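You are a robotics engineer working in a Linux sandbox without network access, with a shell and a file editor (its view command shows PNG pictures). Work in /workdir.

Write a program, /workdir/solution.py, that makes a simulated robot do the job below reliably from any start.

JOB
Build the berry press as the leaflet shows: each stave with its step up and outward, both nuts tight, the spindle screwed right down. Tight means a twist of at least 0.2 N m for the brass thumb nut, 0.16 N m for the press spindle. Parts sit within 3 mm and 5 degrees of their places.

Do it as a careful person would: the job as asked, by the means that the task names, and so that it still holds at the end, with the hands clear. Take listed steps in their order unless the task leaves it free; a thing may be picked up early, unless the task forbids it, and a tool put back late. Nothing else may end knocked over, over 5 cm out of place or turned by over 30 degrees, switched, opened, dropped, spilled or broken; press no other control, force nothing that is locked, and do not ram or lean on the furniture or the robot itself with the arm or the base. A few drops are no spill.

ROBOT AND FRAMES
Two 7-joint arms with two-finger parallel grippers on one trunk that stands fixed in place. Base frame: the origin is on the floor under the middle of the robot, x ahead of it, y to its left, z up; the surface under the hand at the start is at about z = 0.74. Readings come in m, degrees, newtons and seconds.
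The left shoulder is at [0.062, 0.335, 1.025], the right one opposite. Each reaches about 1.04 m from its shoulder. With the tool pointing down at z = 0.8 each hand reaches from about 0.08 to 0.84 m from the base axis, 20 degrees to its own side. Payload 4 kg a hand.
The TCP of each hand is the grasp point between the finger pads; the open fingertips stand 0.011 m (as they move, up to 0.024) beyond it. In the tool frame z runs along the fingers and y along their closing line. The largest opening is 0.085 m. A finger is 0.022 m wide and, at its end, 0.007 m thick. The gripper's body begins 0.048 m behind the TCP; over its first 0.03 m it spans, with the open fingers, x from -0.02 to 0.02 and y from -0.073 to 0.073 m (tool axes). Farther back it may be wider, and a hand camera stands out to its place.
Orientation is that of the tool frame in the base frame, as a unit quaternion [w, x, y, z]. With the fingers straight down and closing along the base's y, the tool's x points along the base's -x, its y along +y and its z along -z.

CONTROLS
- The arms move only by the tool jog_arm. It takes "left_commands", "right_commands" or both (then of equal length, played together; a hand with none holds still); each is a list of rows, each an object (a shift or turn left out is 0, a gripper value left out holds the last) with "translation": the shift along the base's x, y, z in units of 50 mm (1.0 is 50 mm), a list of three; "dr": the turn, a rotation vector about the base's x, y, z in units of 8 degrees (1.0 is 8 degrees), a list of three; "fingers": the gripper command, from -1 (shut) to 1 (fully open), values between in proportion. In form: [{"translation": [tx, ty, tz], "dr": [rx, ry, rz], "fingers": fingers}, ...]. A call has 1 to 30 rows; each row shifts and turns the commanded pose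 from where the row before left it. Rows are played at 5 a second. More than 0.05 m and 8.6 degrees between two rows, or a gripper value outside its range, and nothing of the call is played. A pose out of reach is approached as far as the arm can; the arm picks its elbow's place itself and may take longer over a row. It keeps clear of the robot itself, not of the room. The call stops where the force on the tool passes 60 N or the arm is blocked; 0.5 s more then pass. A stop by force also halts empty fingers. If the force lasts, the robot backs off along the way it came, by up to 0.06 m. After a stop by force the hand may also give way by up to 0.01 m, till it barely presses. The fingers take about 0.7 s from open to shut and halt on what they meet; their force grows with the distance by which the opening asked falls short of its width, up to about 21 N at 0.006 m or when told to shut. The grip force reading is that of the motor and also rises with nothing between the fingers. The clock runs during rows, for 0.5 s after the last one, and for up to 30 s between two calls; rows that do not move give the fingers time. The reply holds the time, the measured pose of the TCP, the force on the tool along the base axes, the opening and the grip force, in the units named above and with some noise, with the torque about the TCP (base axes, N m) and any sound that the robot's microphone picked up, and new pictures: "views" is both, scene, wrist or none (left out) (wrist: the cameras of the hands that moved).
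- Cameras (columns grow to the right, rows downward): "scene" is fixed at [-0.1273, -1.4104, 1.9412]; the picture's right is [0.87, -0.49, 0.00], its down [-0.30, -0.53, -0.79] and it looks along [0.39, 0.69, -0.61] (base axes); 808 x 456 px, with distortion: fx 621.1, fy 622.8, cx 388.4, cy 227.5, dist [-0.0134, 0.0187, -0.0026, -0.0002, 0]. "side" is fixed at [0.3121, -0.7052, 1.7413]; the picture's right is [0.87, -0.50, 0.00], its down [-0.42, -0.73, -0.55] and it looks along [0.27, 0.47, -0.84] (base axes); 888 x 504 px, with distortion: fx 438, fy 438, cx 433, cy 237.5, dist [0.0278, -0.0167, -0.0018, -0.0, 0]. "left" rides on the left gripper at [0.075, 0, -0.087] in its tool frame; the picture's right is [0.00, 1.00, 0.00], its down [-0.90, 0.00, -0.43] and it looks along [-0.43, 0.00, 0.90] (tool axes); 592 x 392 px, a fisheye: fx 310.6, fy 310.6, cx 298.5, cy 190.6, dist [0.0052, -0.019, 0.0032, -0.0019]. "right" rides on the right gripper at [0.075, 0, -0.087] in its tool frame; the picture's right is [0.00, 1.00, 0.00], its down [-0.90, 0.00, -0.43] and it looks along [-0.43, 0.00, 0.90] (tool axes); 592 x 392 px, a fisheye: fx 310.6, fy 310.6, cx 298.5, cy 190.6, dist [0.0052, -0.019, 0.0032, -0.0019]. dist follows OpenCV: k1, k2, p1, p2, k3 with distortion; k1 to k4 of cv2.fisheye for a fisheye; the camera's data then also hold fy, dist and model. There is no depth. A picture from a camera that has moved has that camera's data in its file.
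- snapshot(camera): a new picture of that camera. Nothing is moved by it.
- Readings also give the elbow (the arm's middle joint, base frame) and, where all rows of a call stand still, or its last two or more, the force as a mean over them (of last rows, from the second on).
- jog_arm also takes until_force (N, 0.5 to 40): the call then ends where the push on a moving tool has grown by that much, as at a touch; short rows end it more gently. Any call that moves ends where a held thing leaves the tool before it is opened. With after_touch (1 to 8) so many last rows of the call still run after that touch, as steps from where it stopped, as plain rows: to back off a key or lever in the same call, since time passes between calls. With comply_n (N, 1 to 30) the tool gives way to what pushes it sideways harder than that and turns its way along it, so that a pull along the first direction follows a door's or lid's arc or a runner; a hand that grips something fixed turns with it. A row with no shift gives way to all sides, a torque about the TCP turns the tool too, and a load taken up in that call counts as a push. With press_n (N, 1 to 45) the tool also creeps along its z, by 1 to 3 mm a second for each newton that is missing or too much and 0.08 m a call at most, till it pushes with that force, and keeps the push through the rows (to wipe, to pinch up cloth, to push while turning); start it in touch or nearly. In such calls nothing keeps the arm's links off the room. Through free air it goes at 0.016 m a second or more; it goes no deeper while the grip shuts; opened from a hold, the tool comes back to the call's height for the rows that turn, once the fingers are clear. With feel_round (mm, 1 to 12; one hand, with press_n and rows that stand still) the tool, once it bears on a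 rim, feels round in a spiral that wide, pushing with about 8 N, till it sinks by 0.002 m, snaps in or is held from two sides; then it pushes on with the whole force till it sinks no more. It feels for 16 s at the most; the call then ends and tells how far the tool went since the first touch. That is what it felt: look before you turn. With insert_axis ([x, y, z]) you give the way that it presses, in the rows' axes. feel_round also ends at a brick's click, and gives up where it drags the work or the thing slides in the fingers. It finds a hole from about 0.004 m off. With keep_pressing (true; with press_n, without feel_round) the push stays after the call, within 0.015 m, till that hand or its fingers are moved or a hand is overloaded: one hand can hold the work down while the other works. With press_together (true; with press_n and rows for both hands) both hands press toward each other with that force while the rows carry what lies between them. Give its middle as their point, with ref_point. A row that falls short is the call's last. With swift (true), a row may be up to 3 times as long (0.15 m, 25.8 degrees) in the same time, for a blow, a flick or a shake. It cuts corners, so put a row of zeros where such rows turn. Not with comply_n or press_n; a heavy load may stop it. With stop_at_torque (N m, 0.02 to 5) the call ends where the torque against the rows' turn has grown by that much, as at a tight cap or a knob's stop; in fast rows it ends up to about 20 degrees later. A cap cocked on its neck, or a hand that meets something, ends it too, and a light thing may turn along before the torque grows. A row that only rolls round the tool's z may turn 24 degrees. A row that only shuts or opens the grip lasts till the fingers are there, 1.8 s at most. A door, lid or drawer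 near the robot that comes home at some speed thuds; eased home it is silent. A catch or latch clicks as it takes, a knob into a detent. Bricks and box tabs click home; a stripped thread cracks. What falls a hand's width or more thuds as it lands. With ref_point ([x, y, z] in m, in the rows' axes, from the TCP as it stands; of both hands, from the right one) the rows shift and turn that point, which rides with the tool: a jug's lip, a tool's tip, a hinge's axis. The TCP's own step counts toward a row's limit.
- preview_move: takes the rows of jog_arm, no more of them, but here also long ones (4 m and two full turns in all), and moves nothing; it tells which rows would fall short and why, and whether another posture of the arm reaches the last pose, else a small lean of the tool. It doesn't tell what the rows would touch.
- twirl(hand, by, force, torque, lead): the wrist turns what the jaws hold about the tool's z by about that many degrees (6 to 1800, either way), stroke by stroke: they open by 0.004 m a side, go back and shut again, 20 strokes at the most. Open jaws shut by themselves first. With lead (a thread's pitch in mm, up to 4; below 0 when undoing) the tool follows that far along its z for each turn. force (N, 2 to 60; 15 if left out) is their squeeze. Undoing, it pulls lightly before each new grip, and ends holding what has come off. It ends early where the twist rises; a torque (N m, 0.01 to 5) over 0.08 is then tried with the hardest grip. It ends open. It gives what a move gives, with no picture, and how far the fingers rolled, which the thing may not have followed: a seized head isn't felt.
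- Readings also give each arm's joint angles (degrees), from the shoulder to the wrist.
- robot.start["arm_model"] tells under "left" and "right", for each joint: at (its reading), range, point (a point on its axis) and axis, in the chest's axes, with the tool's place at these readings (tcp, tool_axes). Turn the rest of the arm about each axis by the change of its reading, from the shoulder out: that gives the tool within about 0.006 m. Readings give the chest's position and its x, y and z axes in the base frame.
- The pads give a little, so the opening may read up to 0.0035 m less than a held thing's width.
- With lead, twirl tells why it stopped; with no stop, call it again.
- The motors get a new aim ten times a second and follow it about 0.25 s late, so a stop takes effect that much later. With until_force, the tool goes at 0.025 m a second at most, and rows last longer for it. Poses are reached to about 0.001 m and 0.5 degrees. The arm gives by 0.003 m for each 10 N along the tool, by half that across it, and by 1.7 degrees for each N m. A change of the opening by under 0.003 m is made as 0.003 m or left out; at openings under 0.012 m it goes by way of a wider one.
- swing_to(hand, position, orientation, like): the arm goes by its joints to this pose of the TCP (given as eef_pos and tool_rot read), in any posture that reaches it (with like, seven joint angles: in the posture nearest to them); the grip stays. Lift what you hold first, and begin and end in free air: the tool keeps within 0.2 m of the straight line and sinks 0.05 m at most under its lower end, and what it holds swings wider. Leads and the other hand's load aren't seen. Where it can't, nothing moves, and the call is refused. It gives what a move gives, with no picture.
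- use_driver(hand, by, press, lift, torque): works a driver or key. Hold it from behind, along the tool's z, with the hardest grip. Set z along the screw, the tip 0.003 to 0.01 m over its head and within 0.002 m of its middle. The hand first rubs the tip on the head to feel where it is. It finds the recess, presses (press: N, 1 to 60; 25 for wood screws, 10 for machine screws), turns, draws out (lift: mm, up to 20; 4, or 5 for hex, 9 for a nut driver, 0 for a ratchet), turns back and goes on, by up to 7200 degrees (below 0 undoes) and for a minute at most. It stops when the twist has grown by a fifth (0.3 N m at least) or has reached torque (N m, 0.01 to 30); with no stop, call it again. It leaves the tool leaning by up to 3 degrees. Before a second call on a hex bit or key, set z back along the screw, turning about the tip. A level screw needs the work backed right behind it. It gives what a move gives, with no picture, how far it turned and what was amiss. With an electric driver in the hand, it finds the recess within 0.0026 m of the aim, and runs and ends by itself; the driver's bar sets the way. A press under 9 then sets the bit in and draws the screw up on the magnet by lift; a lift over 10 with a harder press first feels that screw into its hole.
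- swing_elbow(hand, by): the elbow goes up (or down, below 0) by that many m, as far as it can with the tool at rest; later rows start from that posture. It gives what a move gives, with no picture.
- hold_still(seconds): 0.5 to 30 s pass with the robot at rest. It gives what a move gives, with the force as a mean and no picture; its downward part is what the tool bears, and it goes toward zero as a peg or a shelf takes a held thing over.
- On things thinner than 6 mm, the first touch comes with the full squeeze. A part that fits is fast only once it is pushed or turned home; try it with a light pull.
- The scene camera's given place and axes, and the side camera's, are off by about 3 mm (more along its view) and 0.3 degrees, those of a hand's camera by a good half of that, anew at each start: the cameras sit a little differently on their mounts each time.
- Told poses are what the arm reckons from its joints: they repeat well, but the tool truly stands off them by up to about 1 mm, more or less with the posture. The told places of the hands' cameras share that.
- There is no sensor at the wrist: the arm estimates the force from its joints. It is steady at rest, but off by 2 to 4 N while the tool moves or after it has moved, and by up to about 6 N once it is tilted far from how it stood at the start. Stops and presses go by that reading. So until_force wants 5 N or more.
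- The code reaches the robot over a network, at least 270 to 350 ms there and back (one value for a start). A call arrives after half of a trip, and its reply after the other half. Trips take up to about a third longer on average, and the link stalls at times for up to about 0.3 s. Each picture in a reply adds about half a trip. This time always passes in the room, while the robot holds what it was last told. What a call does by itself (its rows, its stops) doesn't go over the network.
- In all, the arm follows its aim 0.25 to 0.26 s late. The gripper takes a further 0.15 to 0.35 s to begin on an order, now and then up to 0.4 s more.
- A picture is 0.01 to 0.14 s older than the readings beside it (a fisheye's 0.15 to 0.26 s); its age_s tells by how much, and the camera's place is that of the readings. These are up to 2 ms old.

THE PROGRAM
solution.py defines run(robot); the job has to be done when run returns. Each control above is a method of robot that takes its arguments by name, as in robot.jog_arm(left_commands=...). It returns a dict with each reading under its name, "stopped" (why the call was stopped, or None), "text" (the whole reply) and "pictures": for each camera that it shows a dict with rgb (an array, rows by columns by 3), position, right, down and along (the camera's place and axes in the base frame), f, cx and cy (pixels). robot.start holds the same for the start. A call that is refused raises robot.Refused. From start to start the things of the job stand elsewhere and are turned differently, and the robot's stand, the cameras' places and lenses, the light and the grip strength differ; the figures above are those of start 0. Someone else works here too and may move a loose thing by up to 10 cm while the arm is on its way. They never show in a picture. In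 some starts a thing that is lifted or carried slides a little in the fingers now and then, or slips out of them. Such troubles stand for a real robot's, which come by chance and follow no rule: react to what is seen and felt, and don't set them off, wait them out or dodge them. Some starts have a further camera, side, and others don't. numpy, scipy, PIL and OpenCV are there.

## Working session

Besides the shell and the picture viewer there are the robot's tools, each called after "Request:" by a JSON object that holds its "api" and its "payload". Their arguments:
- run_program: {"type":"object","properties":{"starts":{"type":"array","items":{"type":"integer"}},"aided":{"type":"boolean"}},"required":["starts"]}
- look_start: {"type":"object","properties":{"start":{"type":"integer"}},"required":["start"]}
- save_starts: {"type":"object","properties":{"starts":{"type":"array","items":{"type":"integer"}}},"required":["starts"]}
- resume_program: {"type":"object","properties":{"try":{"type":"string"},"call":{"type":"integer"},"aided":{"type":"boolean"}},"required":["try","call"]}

Start 0 reads:
clock: 0.0
left_eef_pos: [0.4507, 0.0925, 1.0697]
left_tool_rot: [0.0, 0.0, 1.0, 0.0]
left_wrist_force: [0.0, 0.0, 0.0]
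left_ft_torque: [0.0, 0.0, 0.0]
left_grip_width: 0.0851
left_gripper_force: 0.0
left_joint angles: [16.7, 21.9, -22.0, 76.6, 8.1, 83.1, 141.7]
left_elbow: [0.2101, 0.291, 1.4158]
right_eef_pos: [0.4861, -0.3629, 0.9929]
right_tool_rot: [0.0, 0.0, 1.0, 0.0]
right_wrist_force: [0.0, 0.0, 0.0]
right_ft_torque: [0.0, 0.0, 0.0]
right_grip_width: 0.0851
right_gripper_force: 0.0
right_joint angles: [34.9, 25.8, 57.9, 95.0, -22.8, 72.0, -152.3]
right_elbow: [0.219, -0.2301, 1.4011]
chest position: [-0.0, -0.0, 1.0247]
chest axes: [[1.0, -0.0004, 0.0], [0.0004, 1.0, 0.0], [0.0, 0.0, 1.0]]
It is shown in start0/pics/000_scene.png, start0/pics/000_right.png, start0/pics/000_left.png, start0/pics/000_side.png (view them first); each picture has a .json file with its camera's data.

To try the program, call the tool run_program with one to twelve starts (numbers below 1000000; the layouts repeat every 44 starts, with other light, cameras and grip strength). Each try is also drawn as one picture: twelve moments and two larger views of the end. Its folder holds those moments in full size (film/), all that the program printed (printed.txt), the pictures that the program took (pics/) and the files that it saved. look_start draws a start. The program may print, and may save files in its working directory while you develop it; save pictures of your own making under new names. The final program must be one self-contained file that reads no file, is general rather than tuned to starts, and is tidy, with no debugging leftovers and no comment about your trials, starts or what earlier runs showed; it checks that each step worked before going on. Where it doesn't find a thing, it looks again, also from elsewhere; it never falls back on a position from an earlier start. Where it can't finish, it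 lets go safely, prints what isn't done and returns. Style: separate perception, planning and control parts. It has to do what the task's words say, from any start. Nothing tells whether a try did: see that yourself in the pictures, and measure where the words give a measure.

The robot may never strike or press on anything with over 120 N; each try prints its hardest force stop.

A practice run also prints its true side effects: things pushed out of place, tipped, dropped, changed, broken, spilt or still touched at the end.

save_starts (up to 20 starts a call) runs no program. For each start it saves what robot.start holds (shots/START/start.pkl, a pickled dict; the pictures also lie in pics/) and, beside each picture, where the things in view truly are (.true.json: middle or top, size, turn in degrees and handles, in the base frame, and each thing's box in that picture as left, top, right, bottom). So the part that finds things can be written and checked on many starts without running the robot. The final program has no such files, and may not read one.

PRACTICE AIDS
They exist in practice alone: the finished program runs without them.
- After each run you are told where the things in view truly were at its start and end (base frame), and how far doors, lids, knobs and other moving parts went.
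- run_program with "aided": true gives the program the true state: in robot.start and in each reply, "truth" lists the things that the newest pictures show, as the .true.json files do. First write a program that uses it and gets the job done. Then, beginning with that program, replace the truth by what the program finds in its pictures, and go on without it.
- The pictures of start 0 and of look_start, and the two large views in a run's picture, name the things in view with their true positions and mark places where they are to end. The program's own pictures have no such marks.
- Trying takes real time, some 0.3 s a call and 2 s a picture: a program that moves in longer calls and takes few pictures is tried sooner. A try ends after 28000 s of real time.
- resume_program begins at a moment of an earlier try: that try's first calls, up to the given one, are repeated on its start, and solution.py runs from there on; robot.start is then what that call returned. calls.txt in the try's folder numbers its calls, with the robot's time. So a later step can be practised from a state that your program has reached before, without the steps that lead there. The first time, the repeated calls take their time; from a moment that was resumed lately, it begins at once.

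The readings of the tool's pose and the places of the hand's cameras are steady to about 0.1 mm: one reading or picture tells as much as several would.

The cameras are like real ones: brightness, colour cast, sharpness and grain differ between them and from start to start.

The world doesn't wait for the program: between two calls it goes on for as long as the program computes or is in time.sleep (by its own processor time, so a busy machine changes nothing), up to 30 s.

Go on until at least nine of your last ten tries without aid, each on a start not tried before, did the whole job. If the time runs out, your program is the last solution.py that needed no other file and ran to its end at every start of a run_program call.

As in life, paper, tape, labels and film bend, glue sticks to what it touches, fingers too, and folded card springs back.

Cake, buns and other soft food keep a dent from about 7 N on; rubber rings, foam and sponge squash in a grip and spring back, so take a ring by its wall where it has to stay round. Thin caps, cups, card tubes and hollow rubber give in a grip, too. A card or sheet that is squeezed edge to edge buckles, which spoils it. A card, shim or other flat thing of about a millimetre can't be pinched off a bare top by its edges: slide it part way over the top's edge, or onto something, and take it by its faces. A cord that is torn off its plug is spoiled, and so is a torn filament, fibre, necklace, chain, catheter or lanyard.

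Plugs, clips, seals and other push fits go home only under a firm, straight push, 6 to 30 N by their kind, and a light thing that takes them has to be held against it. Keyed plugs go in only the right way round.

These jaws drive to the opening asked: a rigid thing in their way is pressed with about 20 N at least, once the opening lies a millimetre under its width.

```bash
cd /workdir; ls -laR . | head -50; nproc; free -g; python3 -V; pip list 2>/dev/null | head -50
```

```text
.:
total 16
drwxr-xr-x  4 agent agent 4096 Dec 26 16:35 .
drwxr-xr-x 22 root  root  4096 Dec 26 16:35 ..
drwxr-xr-x  2 agent agent 4096 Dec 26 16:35 pics
drwxr-xr-x  3 agent agent 4096 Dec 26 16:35 start0

./pics:
total 8
drwxr-xr-x 2 agent agent 4096 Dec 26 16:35 .
drwxr-xr-x 4 agent agent 4096 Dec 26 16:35 ..

./start0:
total 12
drwxr-xr-x 3 agent agent 4096 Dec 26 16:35 .
drwxr-xr-x 4 agent agent 4096 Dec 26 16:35 ..
drwxr-xr-x 2 agent agent 4096 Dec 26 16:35 pics

./start0/pics:
total 1892
drwxr-xr-x 2 agent agent   4096 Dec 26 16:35 .
drwxr-xr-x 3 agent agent   4096 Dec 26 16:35 ..
-rw-r--r-- 1 agent agent    271 Jan  1  1970 000_left.json
-rw-r--r-- 1 agent agent 352527 Jan  1  1970 000_left.png
-rw-r--r-- 1 agent agent    267 Jan  1  1970 000_right.json
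-rw-r--r-- 1 agent agent 361360 Jan  1  1970 000_right.png
-rw-r--r-- 1 agent agent    279 Jan  1  1970 000_scene.json
-rw-r--r-- 1 agent agent 541914 Jan  1  1970 000_scene.png
-rw-r--r-- 1 agent agent    275 Jan  1  1970 000_side.json
-rw-r--r-- 1 agent agent 644890 Jan  1  1970 000_side.png
2
               total        used        free      shared  buff/cache   available
Mem:               3           0           3           0           0           3
Swap:              0           0           0
Python 3.13.15
```

View /workdir/start0/pics/000_scene.png

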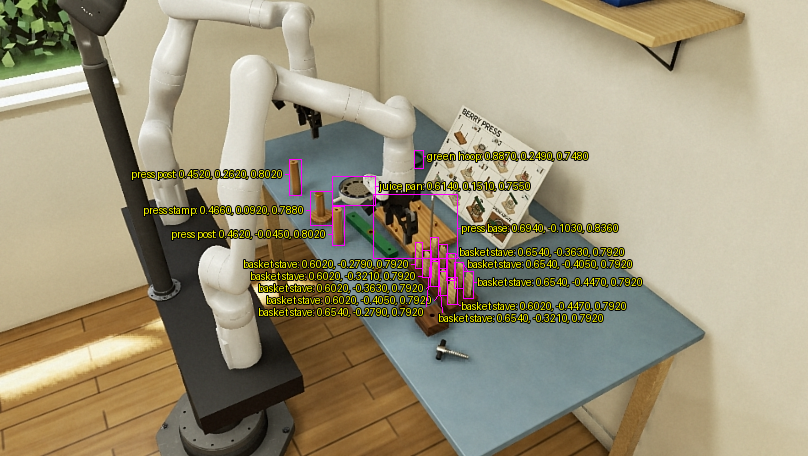

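View /workdir/start0/pics/000_side.png

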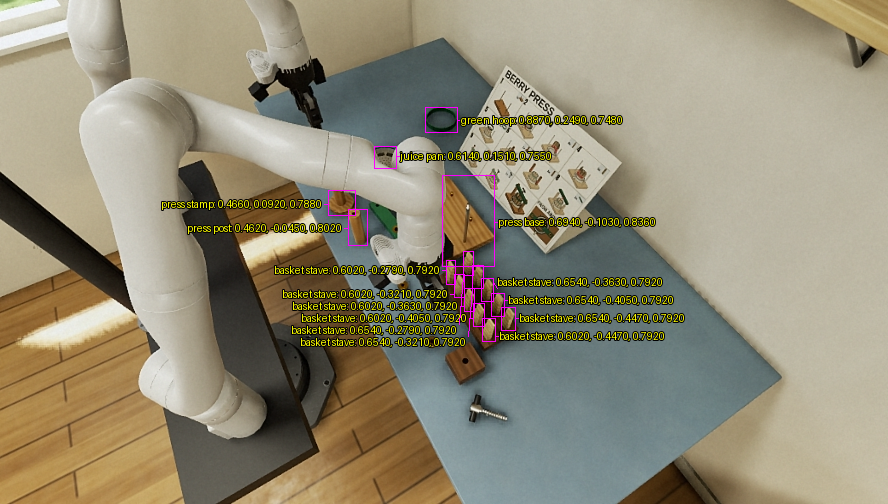

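View /workdir/start0/pics/000_left.png

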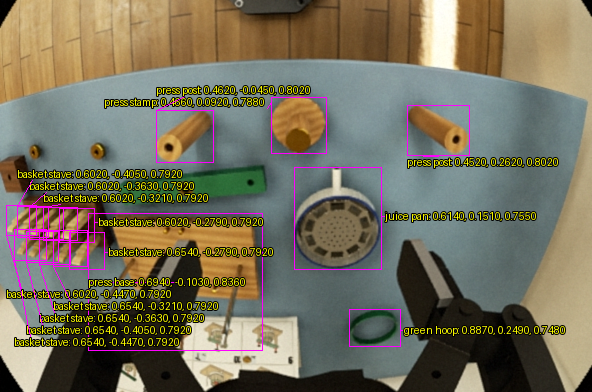

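View /workdir/start0/pics/000_right.png

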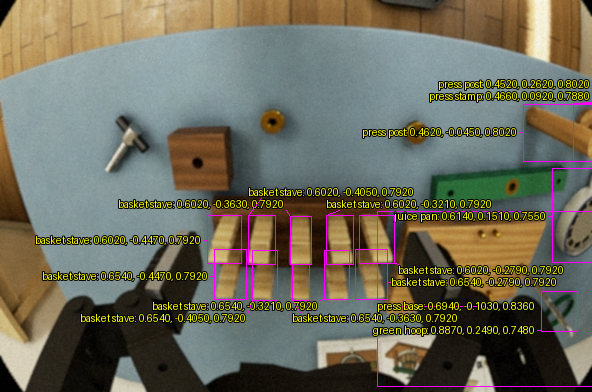

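Request:
{"api": "save_starts", "payload": {"starts": [0,1,2,3,4,5,6,7,8,9,10,11,12,13,14,15,16,17,18,19]}}

```text
shots/0: start.pkl, pics/000_scene.true.json, pics/000_right.true.json, pics/000_left.true.json, pics/000_side.true.json
shots/1: start.pkl, pics/000_scene.true.json, pics/000_right.true.json, pics/000_left.true.json, pics/000_side.true.json
shots/2: start.pkl, pics/000_scene.true.json, pics/000_right.true.json, pics/000_left.true.json, pics/000_side.true.json
shots/3: start.pkl, pics/000_scene.true.json, pics/000_right.true.json, pics/000_left.true.json, pics/000_side.true.json
shots/4: start.pkl, pics/000_scene.true.json, pics/000_right.true.json, pics/000_left.true.json, pics/000_side.true.json
shots/5: start.pkl, pics/000_scene.true.json, pics/000_right.true.json, pics/000_left.true.json, pics/000_side.true.json
shots/6: start.pkl, pics/000_scene.true.json, pics/000_right.true.json, pics/000_left.true.json, pics/000_side.true.json
shots/7: start.pkl, pics/000_scene.true.json, pics/000_right.true.json, pics/000_left.true.json, pics/000_side.true.json
shots/8: start.pkl, pics/000_scene.true.json, pics/000_right.true.json, pics/000_left.true.json, pics/000_side.true.json
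shots/9: start.pkl, pics/000_scene.true.json, pics/000_right.true.json, pics/000_left.true.json, pics/000_side.true.json
shots/10: start.pkl, pics/000_scene.true.json, pics/000_right.true.json, pics/000_left.true.json, pics/000_side.true.json
shots/11: start.pkl, pics/000_scene.true.json, pics/000_right.true.json, pics/000_left.true.json, pics/000_side.true.json
shots/12: start.pkl, pics/000_scene.true.json, pics/000_right.true.json, pics/000_left.true.json, pics/000_side.true.json
shots/13: start.pkl, pics/000_scene.true.json, pics/000_right.true.json, pics/000_left.true.json, pics/000_side.true.json
shots/14: start.pkl, pics/000_scene.true.json, pics/000_right.true.json, pics/000_left.true.json, pics/000_side.true.json
shots/15: start.pkl, pics/000_scene.true.json, pics/000_right.true.json, pics/000_left.true.json, pics/000_side.true.json
shots/16: start.pkl, pics/000_scene.true.json, pics/000_right.true.json, pics/000_left.true.json, pics/000_side.true.json
shots/17: start.pkl, pics/000_scene.true.json, pics/000_right.true.json, pics/000_left.true.json, pics/000_side.true.json
shots/18: start.pkl, pics/000_scene.true.json, pics/000_right.true.json, pics/000_left.true.json, pics/000_side.true.json
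shots/19: start.pkl, pics/000_scene.true.json, pics/000_right.true.json, pics/000_left.true.json, pics/000_side.true.json
```

```bash
cd /workdir; cat start0/pics/*.json; python3 -c "
import numpy, scipy, cv2, PIL; print(numpy.__version__, scipy.__version__, cv2.__version__, PIL.__version__)"; python3 -c "import matplotlib" ; python3 -c "import torch"; python3 -c "import sklearn"; which gcc g++ cc
```

```text
{"position": [0.3748, 0.0916, 1.1566], "right": [-0.0014, 1.0, 0.0001], "down": [0.9024, 0.0011, 0.4309], "along": [0.4309, 0.0007, -0.9024], "f": 310.6, "cx": 298.5, "cy": 190.6, "fy": 310.6, "dist": [0.0052, -0.019, 0.0032, -0.0019], "model": "fisheye", "age_s": 0.241}{"position": [0.4098, -0.3635, 1.0801], "right": [-0.0009, 1.0, -0.0005], "down": [0.902, 0.001, 0.4317], "along": [0.4317, 0.0, -0.902], "f": 310.6, "cx": 298.5, "cy": 190.6, "fy": 310.6, "dist": [0.0052, -0.019, 0.0032, -0.0019], "model": "fisheye", "age_s": 0.178}{"position": [-0.1273, -1.4104, 1.9412], "right": [0.8698, -0.4934, 0.0], "down": [-0.3011, -0.5308, -0.7922], "along": [0.3909, 0.689, -0.6103], "f": 621.1, "cx": 388.4, "cy": 227.5, "fy": 622.8, "dist": [-0.0134, 0.0187, -0.0026, -0.0002, 0], "model": "radial", "age_s": 0.045}{"position": [0.3121, -0.7052, 1.7413], "right": [0.8679, -0.4968, 0.0], "down": [-0.4165, -0.7276, -0.5451], "along": [0.2708, 0.473, -0.8384], "f": 438.0, "cx": 433.0, "cy": 237.5, "fy": 438.0, "dist": [0.0278, -0.0167, -0.0018, -0.0, 0], "model": "radial", "age_s": 0.073}2.3.5 1.16.1 4.12.0 12.3.0Traceback (most recent call last):
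  File "<string>", line 1, in <module>
    import matplotlib
ModuleNotFoundError: No module named 'matplotlib'
Traceback (most recent call last):
  File "<string>", line 1, in <module>
    import torch
ModuleNotFoundError: No module named 'torch'
Traceback (most recent call last):
  File "<string>", line 1, in <module>
    import sklearn
ModuleNotFoundError: No module named 'sklearn'
which: no gcc in (/usr/local/sbin:/usr/local/bin:/usr/sbin:/usr/bin:/sbin:/bin)
which: no g++ in (/usr/local/sbin:/usr/local/bin:/usr/sbin:/usr/bin:/sbin:/bin)
which: no cc in (/usr/local/sbin:/usr/local/bin:/usr/sbin:/usr/bin:/sbin:/bin)
```

```bash
cd /workdir; ls -la shots/0 shots/0/pics shots/1/pics; for c in scene left right side; do echo; echo $c; cat shots/0/pics/000_$c.true.json; done; python3 -c "
import pickle
d=pickle.load(open('shots/0/start.pkl','rb'))
for k,v in d.items():
    if k=='pictures':
        for kk,vv in v.items(): print(kk,{a:(b if a!='rgb' else b.shape) for a,b in vv.items()})
    else: print(k,repr(v))
"
```

```text
shots/0:
total 3768
drwxr-xr-x  3 agent agent    4096 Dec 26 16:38 .
drwxr-xr-x 22 agent agent    4096 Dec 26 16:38 ..
drwxr-xr-x  2 agent agent    4096 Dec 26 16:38 pics
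-rw-r--r--  1 agent agent 3845870 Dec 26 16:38 start.pkl

shots/0/pics:
total 1900
drwxr-xr-x 2 agent agent   4096 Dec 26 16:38 .
drwxr-xr-x 3 agent agent   4096 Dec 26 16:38 ..
-rw-r--r-- 1 agent agent    271 Jan  1  1970 000_left.json
-rw-r--r-- 1 agent agent 343993 Jan  1  1970 000_left.png
-rw-r--r-- 1 agent agent   2756 Jan  1  1970 000_left.true.json
-rw-r--r-- 1 agent agent    267 Jan  1  1970 000_right.json
-rw-r--r-- 1 agent agent 357214 Jan  1  1970 000_right.png
-rw-r--r-- 1 agent agent   2778 Jan  1  1970 000_right.true.json
-rw-r--r-- 1 agent agent    279 Jan  1  1970 000_scene.json
-rw-r--r-- 1 agent agent 541911 Jan  1  1970 000_scene.png
-rw-r--r-- 1 agent agent   2778 Jan  1  1970 000_scene.true.json
-rw-r--r-- 1 agent agent    275 Jan  1  1970 000_side.json
-rw-r--r-- 1 agent agent 654066 Jan  1  1970 000_side.png
-rw-r--r-- 1 agent agent   2749 Jan  1  1970 000_side.true.json

shots/1/pics:
total 1788
drwxr-xr-x 2 agent agent   4096 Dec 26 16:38 .
drwxr-xr-x 3 agent agent   4096 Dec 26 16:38 ..
-rw-r--r-- 1 agent agent    271 Jan  1  1970 000_left.json
-rw-r--r-- 1 agent agent 314318 Jan  1  1970 000_left.png
-rw-r--r-- 1 agent agent   2743 Jan  1  1970 000_left.true.json
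-rw-r--r-- 1 agent agent    273 Jan  1  1970 000_right.json
-rw-r--r-- 1 agent agent 304698 Jan  1  1970 000_right.png
-rw-r--r-- 1 agent agent   2735 Jan  1  1970 000_right.true.json
-rw-r--r-- 1 agent agent    276 Jan  1  1970 000_scene.json
-rw-r--r-- 1 agent agent 450164 Jan  1  1970 000_scene.png
-rw-r--r-- 1 agent agent   2768 Jan  1  1970 000_scene.true.json
-rw-r--r-- 1 agent agent    273 Jan  1  1970 000_side.json
-rw-r--r-- 1 agent agent 716508 Jan  1  1970 000_side.png
-rw-r--r-- 1 agent agent   2767 Jan  1  1970 000_side.true.json

scene
{"time_s": 0.0, "things": [{"name": "press base", "centre": [0.694, -0.103, 0.836], "size": [0.25, 0.16, 0.192], "yaw": -90.0, "tilt": 0, "foot_top_z": [0.74, 0.932], "box": [373, 194, 457, 258]}, {"name": "juice pan", "centre": [0.614, 0.151, 0.755], "size": [0.132, 0.164, 0.03], "yaw": -87.0, "tilt": 0, "foot_top_z": [0.74, 0.77], "box": [332, 176, 375, 205]}, {"name": "basket stave", "centre": [0.602, -0.279, 0.792], "size": [0.02, 0.012, 0.095], "yaw": -90.0, "tilt": 0, "foot_top_z": [0.745, 0.84], "box": [415, 242, 422, 268]}, {"name": "basket stave", "centre": [0.602, -0.321, 0.792], "size": [0.02, 0.012, 0.095], "yaw": -90.0, "tilt": 0, "foot_top_z": [0.745, 0.84], "box": [422, 250, 431, 277]}, {"name": "basket stave", "centre": [0.602, -0.363, 0.792], "size": [0.02, 0.012, 0.095], "yaw": -90.0, "tilt": 0, "foot_top_z": [0.745, 0.84], "box": [430, 259, 439, 286]}, {"name": "basket stave", "centre": [0.602, -0.405, 0.792], "size": [0.02, 0.012, 0.095], "yaw": -90.0, "tilt": 0, "foot_top_z": [0.745, 0.84], "box": [438, 268, 447, 295]}, {"name": "basket stave", "centre": [0.602, -0.447, 0.792], "size": [0.02, 0.012, 0.095], "yaw": -90.0, "tilt": 0, "foot_top_z": [0.745, 0.84], "box": [447, 277, 457, 304]}, {"name": "basket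 stave", "centre": [0.654, -0.279, 0.792], "size": [0.02, 0.012, 0.095], "yaw": -90.0, "tilt": 0, "foot_top_z": [0.745, 0.84], "box": [430, 237, 438, 261]}, {"name": "basket stave", "centre": [0.654, -0.321, 0.792], "size": [0.02, 0.012, 0.095], "yaw": -90.0, "tilt": 0, "foot_top_z": [0.745, 0.84], "box": [438, 244, 447, 271]}, {"name": "basket stave", "centre": [0.654, -0.363, 0.792], "size": [0.02, 0.012, 0.095], "yaw": -90.0, "tilt": 0, "foot_top_z": [0.745, 0.84], "box": [446, 253, 455, 280]}, {"name": "basket stave", "centre": [0.654, -0.405, 0.792], "size": [0.02, 0.012, 0.095], "yaw": -90.0, "tilt": 0, "foot_top_z": [0.745, 0.84], "box": [454, 262, 463, 288]}, {"name": "basket stave", "centre": [0.654, -0.447, 0.792], "size": [0.02, 0.012, 0.095], "yaw": -90.0, "tilt": 0, "foot_top_z": [0.745, 0.84], "box": [463, 271, 473, 298]}, {"name": "green hoop", "centre": [0.887, 0.249, 0.748], "size": [0.101, 0.101, 0.016], "yaw": -174.0, "tilt": 0, "foot_top_z": [0.74, 0.756], "box": [414, 150, 423, 168]}, {"name": "press stamp", "centre": [0.466, 0.092, 0.788], "size": [0.072, 0.072, 0.097], "yaw": 159.0, "tilt": 0, "foot_top_z": [0.74, 0.837], "box": [310, 191, 332, 225]}, {"name": "press post", "centre": [0.462, -0.045, 0.802], "size": [0.03, 0.03, 0.124], "yaw": -164.0, "tilt": 0, "foot_top_z": [0.74, 0.864], "box": [332, 206, 344, 245]}, {"name": "press post", "centre": [0.452, 0.262, 0.802], "size": [0.03, 0.03, 0.124], "yaw": 46.0, "tilt": 0, "foot_top_z": [0.74, 0.864], "box": [289, 159, 301, 195]}]}
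left
{"time_s": 0.0, "things": [{"name": "press base", "centre": [0.694, -0.103, 0.836], "size": [0.25, 0.16, 0.192], "yaw": -90.0, "tilt": 0, "foot_top_z": [0.74, 0.932], "box": [88, 213, 262, 350]}, {"name": "juice pan", "centre": [0.614, 0.151, 0.755], "size": [0.132, 0.164, 0.03], "yaw": -87.0, "tilt": 0, "foot_top_z": [0.74, 0.77], "box": [294, 167, 381, 269]}, {"name": "basket stave", "centre": [0.602, -0.279, 0.792], "size": [0.02, 0.012, 0.095], "yaw": -90.0, "tilt": 0, "foot_top_z": [0.745, 0.84], "box": [59, 208, 94, 242]}, {"name": "basket stave", "centre": [0.602, -0.321, 0.792], "size": [0.02, 0.012, 0.095], "yaw": -90.0, "tilt": 0, "foot_top_z": [0.745, 0.84], "box": [43, 207, 77, 240]}, {"name": "basket stave", "centre": [0.602, -0.363, 0.792], "size": [0.02, 0.012, 0.095], "yaw": -90.0, "tilt": 0, "foot_top_z": [0.745, 0.84], "box": [29, 207, 63, 239]}, {"name": "basket stave", "centre": [0.602, -0.405, 0.792], "size": [0.02, 0.012, 0.095], "yaw": -90.0, "tilt": 0, "foot_top_z": [0.745, 0.84], "box": [17, 206, 48, 237]}, {"name": "basket stave", "centre": [0.602, -0.447, 0.792], "size": [0.02, 0.012, 0.095], "yaw": -90.0, "tilt": 0, "foot_top_z": [0.745, 0.84], "box": [6, 205, 36, 235]}, {"name": "basket stave", "centre": [0.654, -0.279, 0.792], "size": [0.02, 0.012, 0.095], "yaw": -90.0, "tilt": 0, "foot_top_z": [0.745, 0.84], "box": [69, 232, 104, 269]}, {"name": "basket stave", "centre": [0.654, -0.321, 0.792], "size": [0.02, 0.012, 0.095], "yaw": -90.0, "tilt": 0, "foot_top_z": [0.745, 0.84], "box": [53, 230, 87, 266]}, {"name": "basket stave", "centre": [0.654, -0.363, 0.792], "size": [0.02, 0.012, 0.095], "yaw": -90.0, "tilt": 0, "foot_top_z": [0.745, 0.84], "box": [39, 230, 70, 264]}, {"name": "basket stave", "centre": [0.654, -0.405, 0.792], "size":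 [0.02, 0.012, 0.095], "yaw": -90.0, "tilt": 0, "foot_top_z": [0.745, 0.84], "box": [26, 231, 58, 262]}, {"name": "basket stave", "centre": [0.654, -0.447, 0.792], "size": [0.02, 0.012, 0.095], "yaw": -90.0, "tilt": 0, "foot_top_z": [0.745, 0.84], "box": [14, 229, 46, 260]}, {"name": "green hoop", "centre": [0.887, 0.249, 0.748], "size": [0.101, 0.101, 0.016], "yaw": -174.0, "tilt": 0, "foot_top_z": [0.74, 0.756], "box": [349, 309, 400, 346]}, {"name": "press stamp", "centre": [0.466, 0.092, 0.788], "size": [0.072, 0.072, 0.097], "yaw": 159.0, "tilt": 0, "foot_top_z": [0.74, 0.837], "box": [271, 97, 326, 153]}, {"name": "press post", "centre": [0.462, -0.045, 0.802], "size": [0.03, 0.03, 0.124], "yaw": -164.0, "tilt": 0, "foot_top_z": [0.74, 0.864], "box": [156, 110, 213, 162]}, {"name": "press post", "centre": [0.452, 0.262, 0.802], "size": [0.03, 0.03, 0.124], "yaw": 46.0, "tilt": 0, "foot_top_z": [0.74, 0.864], "box": [407, 105, 469, 155]}]}
right
{"time_s": 0.0, "things": [{"name": "press base", "centre": [0.694, -0.103, 0.836], "size": [0.25, 0.16, 0.192], "yaw": -90.0, "tilt": 0, "foot_top_z": [0.74, 0.932], "box": [377, 211, 593, 386]}, {"name": "juice pan", "centre": [0.614, 0.151, 0.755], "size": [0.132, 0.164, 0.03], "yaw": -87.0, "tilt": 0, "foot_top_z": [0.74, 0.77], "box": [552, 168, 608, 262]}, {"name": "basket stave", "centre": [0.602, -0.279, 0.792], "size": [0.02, 0.012, 0.095], "yaw": -90.0, "tilt": 0, "foot_top_z": [0.745, 0.84], "box": [359, 215, 394, 263]}, {"name": "basket stave", "centre": [0.602, -0.321, 0.792], "size": [0.02, 0.012, 0.095], "yaw": -90.0, "tilt": 0, "foot_top_z": [0.745, 0.84], "box": [326, 215, 353, 264]}, {"name": "basket stave", "centre": [0.602, -0.363, 0.792], "size": [0.02, 0.012, 0.095], "yaw": -90.0, "tilt": 0, "foot_top_z":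 [0.745, 0.84], "box": [290, 216, 311, 264]}, {"name": "basket stave", "centre": [0.602, -0.405, 0.792], "size": [0.02, 0.012, 0.095], "yaw": -90.0, "tilt": 0, "foot_top_z": [0.745, 0.84], "box": [248, 215, 275, 264]}, {"name": "basket stave", "centre": [0.602, -0.447, 0.792], "size": [0.02, 0.012, 0.095], "yaw": -90.0, "tilt": 0, "foot_top_z": [0.745, 0.84], "box": [207, 215, 241, 263]}, {"name": "basket stave", "centre": [0.654, -0.279, 0.792], "size": [0.02, 0.012, 0.095], "yaw": -90.0, "tilt": 0, "foot_top_z": [0.745, 0.84], "box": [355, 249, 387, 299]}, {"name": "basket stave", "centre": [0.654, -0.321, 0.792], "size": [0.02, 0.012, 0.095], "yaw": -90.0, "tilt": 0, "foot_top_z": [0.745, 0.84], "box": [324, 250, 349, 299]}, {"name": "basket stave", "centre": [0.654, -0.363, 0.792], "size": [0.02, 0.012, 0.095], "yaw": -90.0, "tilt": 0, "foot_top_z": [0.745, 0.84], "box": [292, 264, 309, 300]}, {"name": "basket stave", "centre": [0.654, -0.405, 0.792], "size": [0.02, 0.012, 0.095], "yaw": -90.0, "tilt": 0, "foot_top_z": [0.745, 0.84], "box": [252, 250, 277, 300]}, {"name": "basket stave", "centre": [0.654, -0.447, 0.792], "size": [0.02, 0.012, 0.095], "yaw": -90.0, "tilt": 0, "foot_top_z": [0.745, 0.84], "box": [214, 249, 246, 299]}, {"name": "green hoop", "centre": [0.887, 0.249, 0.748], "size": [0.101, 0.101, 0.016], "yaw": -174.0, "tilt": 0, "foot_top_z": [0.74, 0.756], "box": [541, 291, 577, 331]}, {"name": "press stamp", "centre": [0.466, 0.092, 0.788], "size": [0.072, 0.072, 0.097], "yaw": 159.0, "tilt": 0, "foot_top_z": [0.74, 0.837], "box": [573, 103, 631, 161]}, {"name": "press post", "centre": [0.462, -0.045, 0.802], "size": [0.03, 0.03, 0.124], "yaw": -164.0, "tilt": 0, "foot_top_z": [0.74, 0.864], "box": [523, 104, 603, 161]}, {"name": "press post", "centre":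 [0.452, 0.262, 0.802], "size": [0.03, 0.03, 0.124], "yaw": 46.0, "tilt": 0, "foot_top_z": [0.74, 0.864], "box": [623, 124, 641, 149]}]}
side
{"time_s": 0.0, "things": [{"name": "press base", "centre": [0.694, -0.103, 0.836], "size": [0.25, 0.16, 0.192], "yaw": -90.0, "tilt": 0, "foot_top_z": [0.74, 0.932], "box": [442, 175, 494, 266]}, {"name": "juice pan", "centre": [0.614, 0.151, 0.755], "size": [0.132, 0.164, 0.03], "yaw": -87.0, "tilt": 0, "foot_top_z": [0.74, 0.77], "box": [374, 146, 396, 168]}, {"name": "basket stave", "centre": [0.602, -0.279, 0.792], "size": [0.02, 0.012, 0.095], "yaw": -90.0, "tilt": 0, "foot_top_z": [0.745, 0.84], "box": [446, 260, 455, 284]}, {"name": "basket stave", "centre": [0.602, -0.321, 0.792], "size": [0.02, 0.012, 0.095], "yaw": -90.0, "tilt": 0, "foot_top_z": [0.745, 0.84], "box": [454, 274, 464, 297]}, {"name": "basket stave", "centre": [0.602, -0.363, 0.792], "size": [0.02, 0.012, 0.095], "yaw": -90.0, "tilt": 0, "foot_top_z": [0.745, 0.84], "box": [464, 288, 474, 311]}, {"name": "basket stave", "centre": [0.602, -0.405, 0.792], "size": [0.02, 0.012, 0.095], "yaw": -90.0, "tilt": 0, "foot_top_z": [0.745, 0.84], "box": [473, 303, 484, 326]}, {"name": "basket stave", "centre": [0.602, -0.447, 0.792], "size": [0.02, 0.012, 0.095], "yaw": -90.0, "tilt": 0, "foot_top_z": [0.745, 0.84], "box": [482, 318, 495, 341]}, {"name": "basket stave", "centre": [0.654, -0.279, 0.792], "size": [0.02, 0.012, 0.095], "yaw": -90.0, "tilt": 0, "foot_top_z": [0.745, 0.84], "box": [463, 251, 473, 275]}, {"name": "basket stave", "centre": [0.654, -0.321, 0.792], "size": [0.02, 0.012, 0.095], "yaw": -90.0, "tilt": 0, "foot_top_z": [0.745, 0.84], "box": [472, 265, 483, 288]}, {"name": "basket stave", "centre": [0.654, -0.363, 0.792], "size": [0.02, 0.012, 0.095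], "yaw": -90.0, "tilt": 0, "foot_top_z": [0.745, 0.84], "box": [481, 278, 493, 301]}, {"name": "basket stave", "centre": [0.654, -0.405, 0.792], "size": [0.02, 0.012, 0.095], "yaw": -90.0, "tilt": 0, "foot_top_z": [0.745, 0.84], "box": [491, 293, 504, 316]}, {"name": "basket stave", "centre": [0.654, -0.447, 0.792], "size": [0.02, 0.012, 0.095], "yaw": -90.0, "tilt": 0, "foot_top_z": [0.745, 0.84], "box": [501, 307, 515, 330]}, {"name": "green hoop", "centre": [0.887, 0.249, 0.748], "size": [0.101, 0.101, 0.016], "yaw": -174.0, "tilt": 0, "foot_top_z": [0.74, 0.756], "box": [425, 107, 457, 132]}, {"name": "press stamp", "centre": [0.466, 0.092, 0.788], "size": [0.072, 0.072, 0.097], "yaw": 159.0, "tilt": 0, "foot_top_z": [0.74, 0.837], "box": [328, 190, 355, 215]}, {"name": "press post", "centre": [0.462, -0.045, 0.802], "size": [0.03, 0.03, 0.124], "yaw": -164.0, "tilt": 0, "foot_top_z": [0.74, 0.864], "box": [348, 209, 367, 245]}, {"name": "press post", "centre": [0.452, 0.262, 0.802], "size": [0.03, 0.03, 0.124], "yaw": 46.0, "tilt": 0, "foot_top_z": [0.74, 0.864]}]}stopped None
text 'clock: 0.0\nleft_eef_pos: [0.4507, 0.0925, 1.0697]\nleft_tool_rot: [0.0, 0.0, 1.0, 0.0]\nleft_wrist_force: [0.0, 0.0, 0.0]\nleft_ft_torque: [0.0, 0.0, 0.0]\nleft_grip_width: 0.0851\nleft_gripper_force: 0.0\nleft_joint angles: [16.7, 21.9, -22.0, 76.6, 8.1, 83.1, 141.7]\nleft_elbow: [0.2101, 0.291, 1.4158]\nright_eef_pos: [0.4861, -0.3629, 0.9929]\nright_tool_rot: [0.0, 0.0, 1.0, 0.0]\nright_wrist_force: [0.0, 0.0, 0.0]\nright_ft_torque: [0.0, 0.0, 0.0]\nright_grip_width: 0.0851\nright_gripper_force: 0.0\nright_joint angles: [34.9, 25.8, 57.9, 95.0, -22.8, 72.0, -152.3]\nright_elbow: [0.219, -0.2301, 1.4011]\nchest position: [-0.0, -0.0, 1.0247]\nchest axes: [[1.0, -0.0004, 0.0], [0.0004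, 1.0, 0.0], [0.0, 0.0, 1.0]]'
clock 0.0
left_eef_pos [0.4507, 0.0925, 1.0697]
left_tool_rot [0.0, 0.0, 1.0, 0.0]
left_wrist_force [0.0, 0.0, 0.0]
left_ft_torque [0.0, 0.0, 0.0]
left_grip_width 0.0851
left_gripper_force 0.0
left_joint angles [16.7, 21.9, -22.0, 76.6, 8.1, 83.1, 141.7]
left_elbow [0.2101, 0.291, 1.4158]
right_eef_pos [0.4861, -0.3629, 0.9929]
right_tool_rot [0.0, 0.0, 1.0, 0.0]
right_wrist_force [0.0, 0.0, 0.0]
right_ft_torque [0.0, 0.0, 0.0]
right_grip_width 0.0851
right_gripper_force 0.0
right_joint angles [34.9, 25.8, 57.9, 95.0, -22.8, 72.0, -152.3]
right_elbow [0.219, -0.2301, 1.4011]
chest position [-0.0, -0.0, 1.0247]
chest axes [[1.0, -0.0004, 0.0], [0.0004, 1.0, 0.0], [0.0, 0.0, 1.0]]
scene {'position': array([-0.1273, -1.4104,  1.9412]), 'right': array([ 0.8698, -0.4934,  0.    ]), 'down': array([-0.3011, -0.5308, -0.7922]), 'along': array([ 0.3909,  0.689 , -0.6103]), 'f': 621.1, 'cx': 388.4, 'cy': 227.5, 'fy': 622.8, 'dist': array([-0.0134,  0.0187, -0.0026, -0.0002,  0.    ]), 'model': 'radial', 'age_s': 0.045, 'rgb': (456, 808, 3)}
right {'position': array([ 0.4098, -0.3635,  1.0801]), 'right': array([-9.e-04,  1.e+00, -5.e-04]), 'down': array([0.902 , 0.001 , 0.4317]), 'along': array([ 0.4317,  0.    , -0.902 ]), 'f': 310.6, 'cx': 298.5, 'cy': 190.6, 'fy': 310.6, 'dist': array([ 0.0052, -0.019 ,  0.0032, -0.0019]), 'model': 'fisheye', 'age_s': 0.178, 'rgb': (392, 592, 3)}
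left {'position': array([0.3748, 0.0916, 1.1566]), 'right': array([-1.4e-03,  1.0e+00,  1.0e-04]), 'down': array([0.9024, 0.0011, 0.4309]), 'along': array([ 4.309e-01,  7.000e-04, -9.024e-01]), 'f': 310.6, 'cx': 298.5, 'cy': 190.6, 'fy': 310.6, 'dist': array([ 0.0052, -0.019 ,  0.0032, -0.0019]), 'model': 'fisheye', 'age_s': 0.241, 'rgb': (392, 592, 3)}
side {'position': array([ 0.3121, -0.7052,  1.7413]), 'right': array([ 0.8679, -0.4968,  0.    ]), 'down': array([-0.4165, -0.7276, -0.5451]), 'along': array([ 0.2708,  0.473 , -0.8384]), 'f': 438.0, 'cx': 433.0, 'cy': 237.5, 'fy': 438.0, 'dist': array([ 0.0278, -0.0167, -0.0018, -0.    ,  0.    ]), 'model': 'radial', 'age_s': 0.073, 'rgb': (504, 888, 3)}
arm_model {'left': {'at': [16.72, 21.87, -22.03, 76.59, 8.1, 83.07, 141.72], 'range': [[-175.0, 175.0], [-126.0, 126.0], [-175.0, 175.0], [2.0, 145.0], [-175.0, 175.0], [-117.0, 117.0], [-175.0, 175.0]], 'point': [[0.06, 0.33, -0.1284], [0.0615, 0.3351, 0.0], [0.1384, 0.3187, 0.1952], [0.2097, 0.2911, 0.3914], [0.3683, 0.1579, 0.3671], [0.4507, 0.0927, 0.3543], [0.4506, 0.0926, 0.1868]], 'axis': [[0.0, 0.0, -1.0], [0.2877, 0.9577, 0.0], [0.3568, -0.1072, 0.928], [0.6, 0.7877, -0.1397], [0.7792, -0.615, -0.1208], [0.6195, 0.785, 0.0002], [0.0, 0.0002, -1.0]], 'slides': [False, False, False, False, False, False, False], 'tcp': [0.4506, 0.0926, 0.0448], 'tool_axes': [[-1.0, 0.0, 0.0], [0.0, 1.0, 0.0002], [0.0, 0.0002, -1.0]]}, 'right': {'at': [34.88, 25.75, 57.94, 94.96, -22.78, 72.03, -152.34], 'range': [[-175.0, 175.0], [-126.0, 126.0], [-175.0, 175.0], [2.0, 145.0], [-175.0, 175.0], [-117.0, 117.0], [-175.0, 175.0]], 'point': [[0.06, -0.33, -0.1284], [0.0631, -0.3344, 0.0], [0.1417, -0.2874, 0.1895], [0.2187, -0.2295, 0.3766], [0.3965, -0.3161, 0.3101], [0.4858, -0.3627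, 0.2775], [0.486, -0.3626, 0.1101]], 'axis': [[0.0, 0.0, 1.0], [-0.5718, 0.8204, 0.0], [-0.3564, -0.2484, -0.9007], [0.3226, 0.872, -0.3682], [-0.8427, 0.4417, 0.3077], [0.4643, 0.8857, 0.0002], [-0.0009, 0.0003, 1.0]], 'slides': [False, False, False, False, False, False, False], 'tcp': [0.4861, -0.3626, -0.032], 'tool_axes': [[-1.0, 0.0, -0.0009], [0.0, 1.0, -0.0003], [0.0009, -0.0003, -1.0]]}}
```

```bash
cd /workdir; mkdir -p v; cat > mont.py <<'E'
import sys, cv2, numpy as np
def mont(files, out, cols=2, scale=1.0, labels=None):
    ims=[cv2.imread(f) if isinstance(f,str) else f for f in files]
    ims=[cv2.resize(i,None,fx=scale,fy=scale,interpolation=cv2.INTER_CUBIC if scale>1 else cv2.INTER_AREA) for i in ims]
    h=max(i.shape[0] for i in ims); w=max(i.shape[1] for i in ims)
    rows=(len(ims)+cols-1)//cols
    M=np.zeros((rows*h,cols*w,3),np.uint8)
    for k,i in enumerate(ims):
        r,c=divmod(k,cols); M[r*h:r*h+i.shape[0],c*w:c*w+i.shape[1]]=i
        lab = labels[k] if labels else (files[k][-28:] if isinstance(files[k],str) else str(k))
        cv2.putText(M,lab,(c*w+3,r*h+12),0,0.4,(0,255,255),1)
    cv2.imwrite(out,M)
if __name__=='__main__':
    mont(sys.argv[4:],sys.argv[1],int(sys.argv[2]),float(sys.argv[3]))
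E
python3 mont.py v/a.png 3 0.8 shots/{1,2,3,4,5,6,7,8,9}/pics/000_scene.png
python3 - <<'E'
import json,glob
for s in range(20):
    T={}
    for c in ['scene','left','right','side']:
        try: d=json.load(open(f'/workdir/shots/{s}/pics/000_{c}.true.json'))
        except: continue
        for t in d['things']: T[(t['name'],tuple(t['centre']))]=t
    print(s, ' | '.join(f"{t['name'].split()[-1]} {t['centre'][0]:.2f},{t['centre'][1]:.2f} y{t['yaw']:.0f}" for t in T.values() if 'stave' not in t['name']))
    st=[t for t in T.values() if 'stave' in t['name']]
    print('    ',len(st),st[0]['centre'],st[-1]['centre'],[t['yaw'] for t in st],st[0]['size'], {t['name']:t['size'] for t in T.values() if 'stave' not in t['name']} if s<4 else '')
E
```

```text
0 base 0.69,-0.10 y-90 | pan 0.61,0.15 y-87 | hoop 0.89,0.25 y-174 | stamp 0.47,0.09 y159 | post 0.46,-0.04 y-164 | post 0.45,0.26 y46
     10 [0.602, -0.279, 0.792] [0.654, -0.447, 0.792] [-90.0, -90.0, -90.0, -90.0, -90.0, -90.0, -90.0, -90.0, -90.0, -90.0] [0.02, 0.012, 0.095] {'press base': [0.25, 0.16, 0.192], 'juice pan': [0.132, 0.164, 0.03], 'green hoop': [0.101, 0.101, 0.016], 'press stamp': [0.072, 0.072, 0.097], 'press post': [0.03, 0.03, 0.124]}
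1 base 0.60,0.01 y-91 | pan 0.57,0.23 y-90 | hoop 0.56,0.38 y-157 | stamp 0.43,0.31 y-1 | post 0.34,0.41 y-90 | post 0.38,0.18 y-108
     10 [0.558, -0.251, 0.792] [0.61, -0.419, 0.792] [-90.0, -90.0, -90.0, -90.0, -90.0, -90.0, -90.0, -90.0, -90.0, -90.0] [0.02, 0.012, 0.095] {'press base': [0.25, 0.16, 0.192], 'juice pan': [0.132, 0.164, 0.03], 'green hoop': [0.101, 0.101, 0.016], 'press stamp': [0.072, 0.072, 0.097], 'press post': [0.03, 0.03, 0.124]}
2 base 0.62,0.01 y-95 | pan 0.66,0.25 y-78 | hoop 0.70,0.45 y-144 | stamp 0.45,0.35 y-135 | post 0.45,0.49 y146 | post 0.60,0.47 y-95
     10 [0.571, -0.181, 0.792] [0.63, -0.346, 0.792] [-88.0, -88.0, -88.0, -88.0, -88.0, -88.0, -88.0, -88.0, -88.0, -88.0] [0.02, 0.012, 0.095] {'press base': [0.25, 0.16, 0.192], 'juice pan': [0.132, 0.164, 0.03], 'green hoop': [0.101, 0.101, 0.016], 'press stamp': [0.072, 0.072, 0.097], 'press post': [0.03, 0.03, 0.124]}
3 base 0.68,-0.04 y-89 | pan 0.69,0.21 y-94 | hoop 0.74,0.39 y-81 | stamp 0.46,0.15 y3 | post 0.50,0.35 y20 | post 0.56,0.17 y78
     10 [0.727, -0.24, 0.792] [0.686, -0.411, 0.792] [-120.0, -120.0, -120.0, -120.0, -120.0, -120.0, -120.0, -120.0, -120.0, -120.0] [0.02, 0.012, 0.095] {'press base': [0.25, 0.16, 0.192], 'juice pan': [0.132, 0.164, 0.03], 'green hoop': [0.101, 0.101, 0.016], 'press stamp': [0.072, 0.072, 0.097], 'press post': [0.03, 0.03, 0.124]}
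4 base 0.57,-0.16 y-6 | pan 0.59,0.10 y-142 | hoop 0.53,0.31 y41 | stamp 0.37,0.06 y119 | post 0.36,0.21 y100 | post 0.40,0.27 y-153
     10 [0.566, -0.338, 0.792] [0.639, -0.497, 0.792] [-83.0, -83.0, -83.0, -83.0, -83.0, -83.0, -83.0, -83.0, -83.0, -83.0] [0.02, 0.012, 0.095] 
5 base 0.58,0.03 y-92 | pan 0.54,0.30 y-95 | hoop 0.60,0.47 y63 | stamp 0.38,0.37 y-66 | post 0.42,0.21 y-5 | post 0.41,0.46 y87
     10 [0.564, -0.144, 0.792] [0.597, -0.317, 0.792] [-96.0, -96.0, -96.0, -96.0, -96.0, -96.0, -96.0, -96.0, -96.0, -96.0] [0.02, 0.012, 0.095] 
6 base 0.60,-0.04 y-85 | pan 0.62,0.19 y-85 | hoop 0.43,0.40 y94 | stamp 0.36,0.20 y84 | post 0.45,0.22 y70 | post 0.60,0.33 y-33
     10 [0.589, -0.281, 0.792] [0.607, -0.456, 0.792] [-101.0, -101.0, -101.0, -101.0, -101.0, -101.0, -101.0, -101.0, -101.0, -101.0] [0.02, 0.012, 0.095] 
7 base 0.70,-0.07 y-94 | pan 0.63,0.18 y-71 | hoop 0.78,0.37 y33 | stamp 0.48,-0.02 y150 | post 0.53,0.41 y-78 | post 0.56,0.32 y9
     10 [0.717, -0.275, 0.792] [0.817, -0.42, 0.792] [-73.0, -73.0, -73.0, -73.0, -73.0, -73.0, -73.0, -73.0, -73.0, -73.0] [0.02, 0.012, 0.095] 
8 base 0.60,-0.09 y-92 | pan 0.62,0.12 y-90 | hoop 0.75,0.39 y172 | stamp 0.47,0.19 y-43 | post 0.76,0.16 y139 | post 0.66,0.28 y-170
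     10 [0.61, -0.29, 0.792] [0.642, -0.463, 0.792] [-96.0, -96.0, -96.0, -96.0, -96.0, -96.0, -96.0, -96.0, -96.0, -96.0] [0.02, 0.012, 0.095] 
9 base 0.61,-0.02 y-83 | pan 0.62,0.23 y-75 | hoop 0.68,0.44 y-89 | stamp 0.40,0.25 y-169 | post 0.43,0.42 y176 | post 0.38,0.05 y-30
     10 [0.568, -0.257, 0.792] [0.651, -0.412, 0.792] [-79.0, -79.0, -79.0, -79.0, -79.0, -79.0, -79.0, -79.0, -79.0, -79.0] [0.02, 0.012, 0.095] 
10 base 0.69,-0.01 y-80 | pan 0.66,0.21 y-92 | hoop 0.87,0.30 y-33 | stamp 0.49,0.24 y-13 | post 0.53,0.33 y-77 | post 0.74,0.34 y109
     10 [0.602, -0.219, 0.792] [0.68, -0.377, 0.792] [-81.0, -81.0, -81.0, -81.0, -81.0, -81.0, -81.0, -81.0, -81.0, -81.0] [0.02, 0.012, 0.095] 
11 base 0.67,-0.07 y-2 | pan 0.65,0.17 y5 | hoop 0.87,0.40 y-86 | stamp 0.47,0.14 y169 | post 0.46,-0.03 y170 | post 0.55,0.41 y147
     10 [0.618, -0.319, 0.792] [0.748, -0.437, 0.792] [-59.0, -59.0, -59.0, -59.0, -59.0, -59.0, -59.0, -59.0, -59.0, -59.0] [0.02, 0.012, 0.095] 
12 base 0.65,0.03 y-99 | pan 0.70,0.26 y-90 | hoop 0.83,0.47 y170 | stamp 0.54,0.25 y-12 | post 0.44,0.38 y-23 | post 0.56,0.41 y162
     10 [0.636, -0.2, 0.792] [0.731, -0.348, 0.792] [-74.0, -74.0, -74.0, -74.0, -74.0, -74.0, -74.0, -74.0, -74.0, -74.0] [0.02, 0.012, 0.095] 
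13 base 0.64,-0.04 y-93 | pan 0.57,0.21 y-85 | hoop 0.72,0.36 y87 | stamp 0.40,0.17 y-164 | post 0.49,0.42 y18 | post 0.45,0.08 y-162
     10 [0.64, -0.243, 0.792] [0.64, -0.419, 0.792] [-107.0, -107.0, -107.0, -107.0, -107.0, -107.0, -107.0, -107.0, -107.0, -107.0] [0.02, 0.012, 0.095] 
14 base 0.59,0.01 y-98 | pan 0.58,0.23 y-91 | hoop 0.66,0.38 y98 | stamp 0.37,0.30 y-102 | post 0.45,0.26 y-88 | post 0.51,0.39 y55
     10 [0.622, -0.233, 0.792] [0.616, -0.408, 0.792] [-109.0, -109.0, -109.0, -109.0, -109.0, -109.0, -109.0, -109.0, -109.0, -109.0] [0.02, 0.012, 0.095] 
15 base 0.63,0.01 y-168 | pan 0.69,0.24 y-74 | hoop 0.77,0.42 y26 | stamp 0.53,0.29 y-91 | post 0.46,0.27 y95 | post 0.51,0.41 y-139
     10 [0.674, -0.189, 0.792] [0.738, -0.353, 0.792] [-86.0, -86.0, -86.0, -86.0, -86.0, -86.0, -86.0, -86.0, -86.0, -86.0] [0.02, 0.012, 0.095] 
16 base 0.57,-0.04 y95 | pan 0.58,0.19 y-100 | hoop 0.74,0.39 y-76 | stamp 0.37,0.17 y-79 | post 0.40,0.28 y-54 | post 0.53,0.41 y-126
     10 [0.61, -0.231, 0.792] [0.616, -0.407, 0.792] [-105.0, -105.0, -105.0, -105.0, -105.0, -105.0, -105.0, -105.0, -105.0, -105.0] [0.02, 0.012, 0.095] 
17 base 0.59,-0.10 y90 | pan 0.63,0.15 y-112 | hoop 0.71,0.37 y-28 | stamp 0.41,0.14 y99 | post 0.36,-0.20 y-115 | post 0.47,0.32 y-131
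     10 [0.584, -0.351, 0.792] [0.617, -0.523, 0.792] [-96.0, -96.0, -96.0, -96.0, -96.0, -96.0, -96.0, -96.0, -96.0, -96.0] [0.02, 0.012, 0.095] 
18 base 0.64,0.01 y-79 | pan 0.62,0.23 y-92 | hoop 0.82,0.38 y41 | stamp 0.48,0.19 y-83 | post 0.47,0.33 y-25 | post 0.54,0.36 y-59
     10 [0.6, -0.242, 0.792] [0.686, -0.395, 0.792] [-78.0, -78.0, -78.0, -78.0, -78.0, -78.0, -78.0, -78.0, -78.0, -78.0] [0.02, 0.012, 0.095] 
19 base 0.66,-0.02 y-89 | pan 0.67,0.22 y-95 | hoop 0.59,0.37 y-15 | stamp 0.44,0.30 y75 | post 0.48,0.14 y-161 | post 0.47,0.42 y123
     10 [0.691, -0.206, 0.792] [0.692, -0.381, 0.792] [-107.0, -107.0, -107.0, -107.0, -107.0, -107.0, -107.0, -107.0, -107.0, -107.0] [0.02, 0.012, 0.095] 
```

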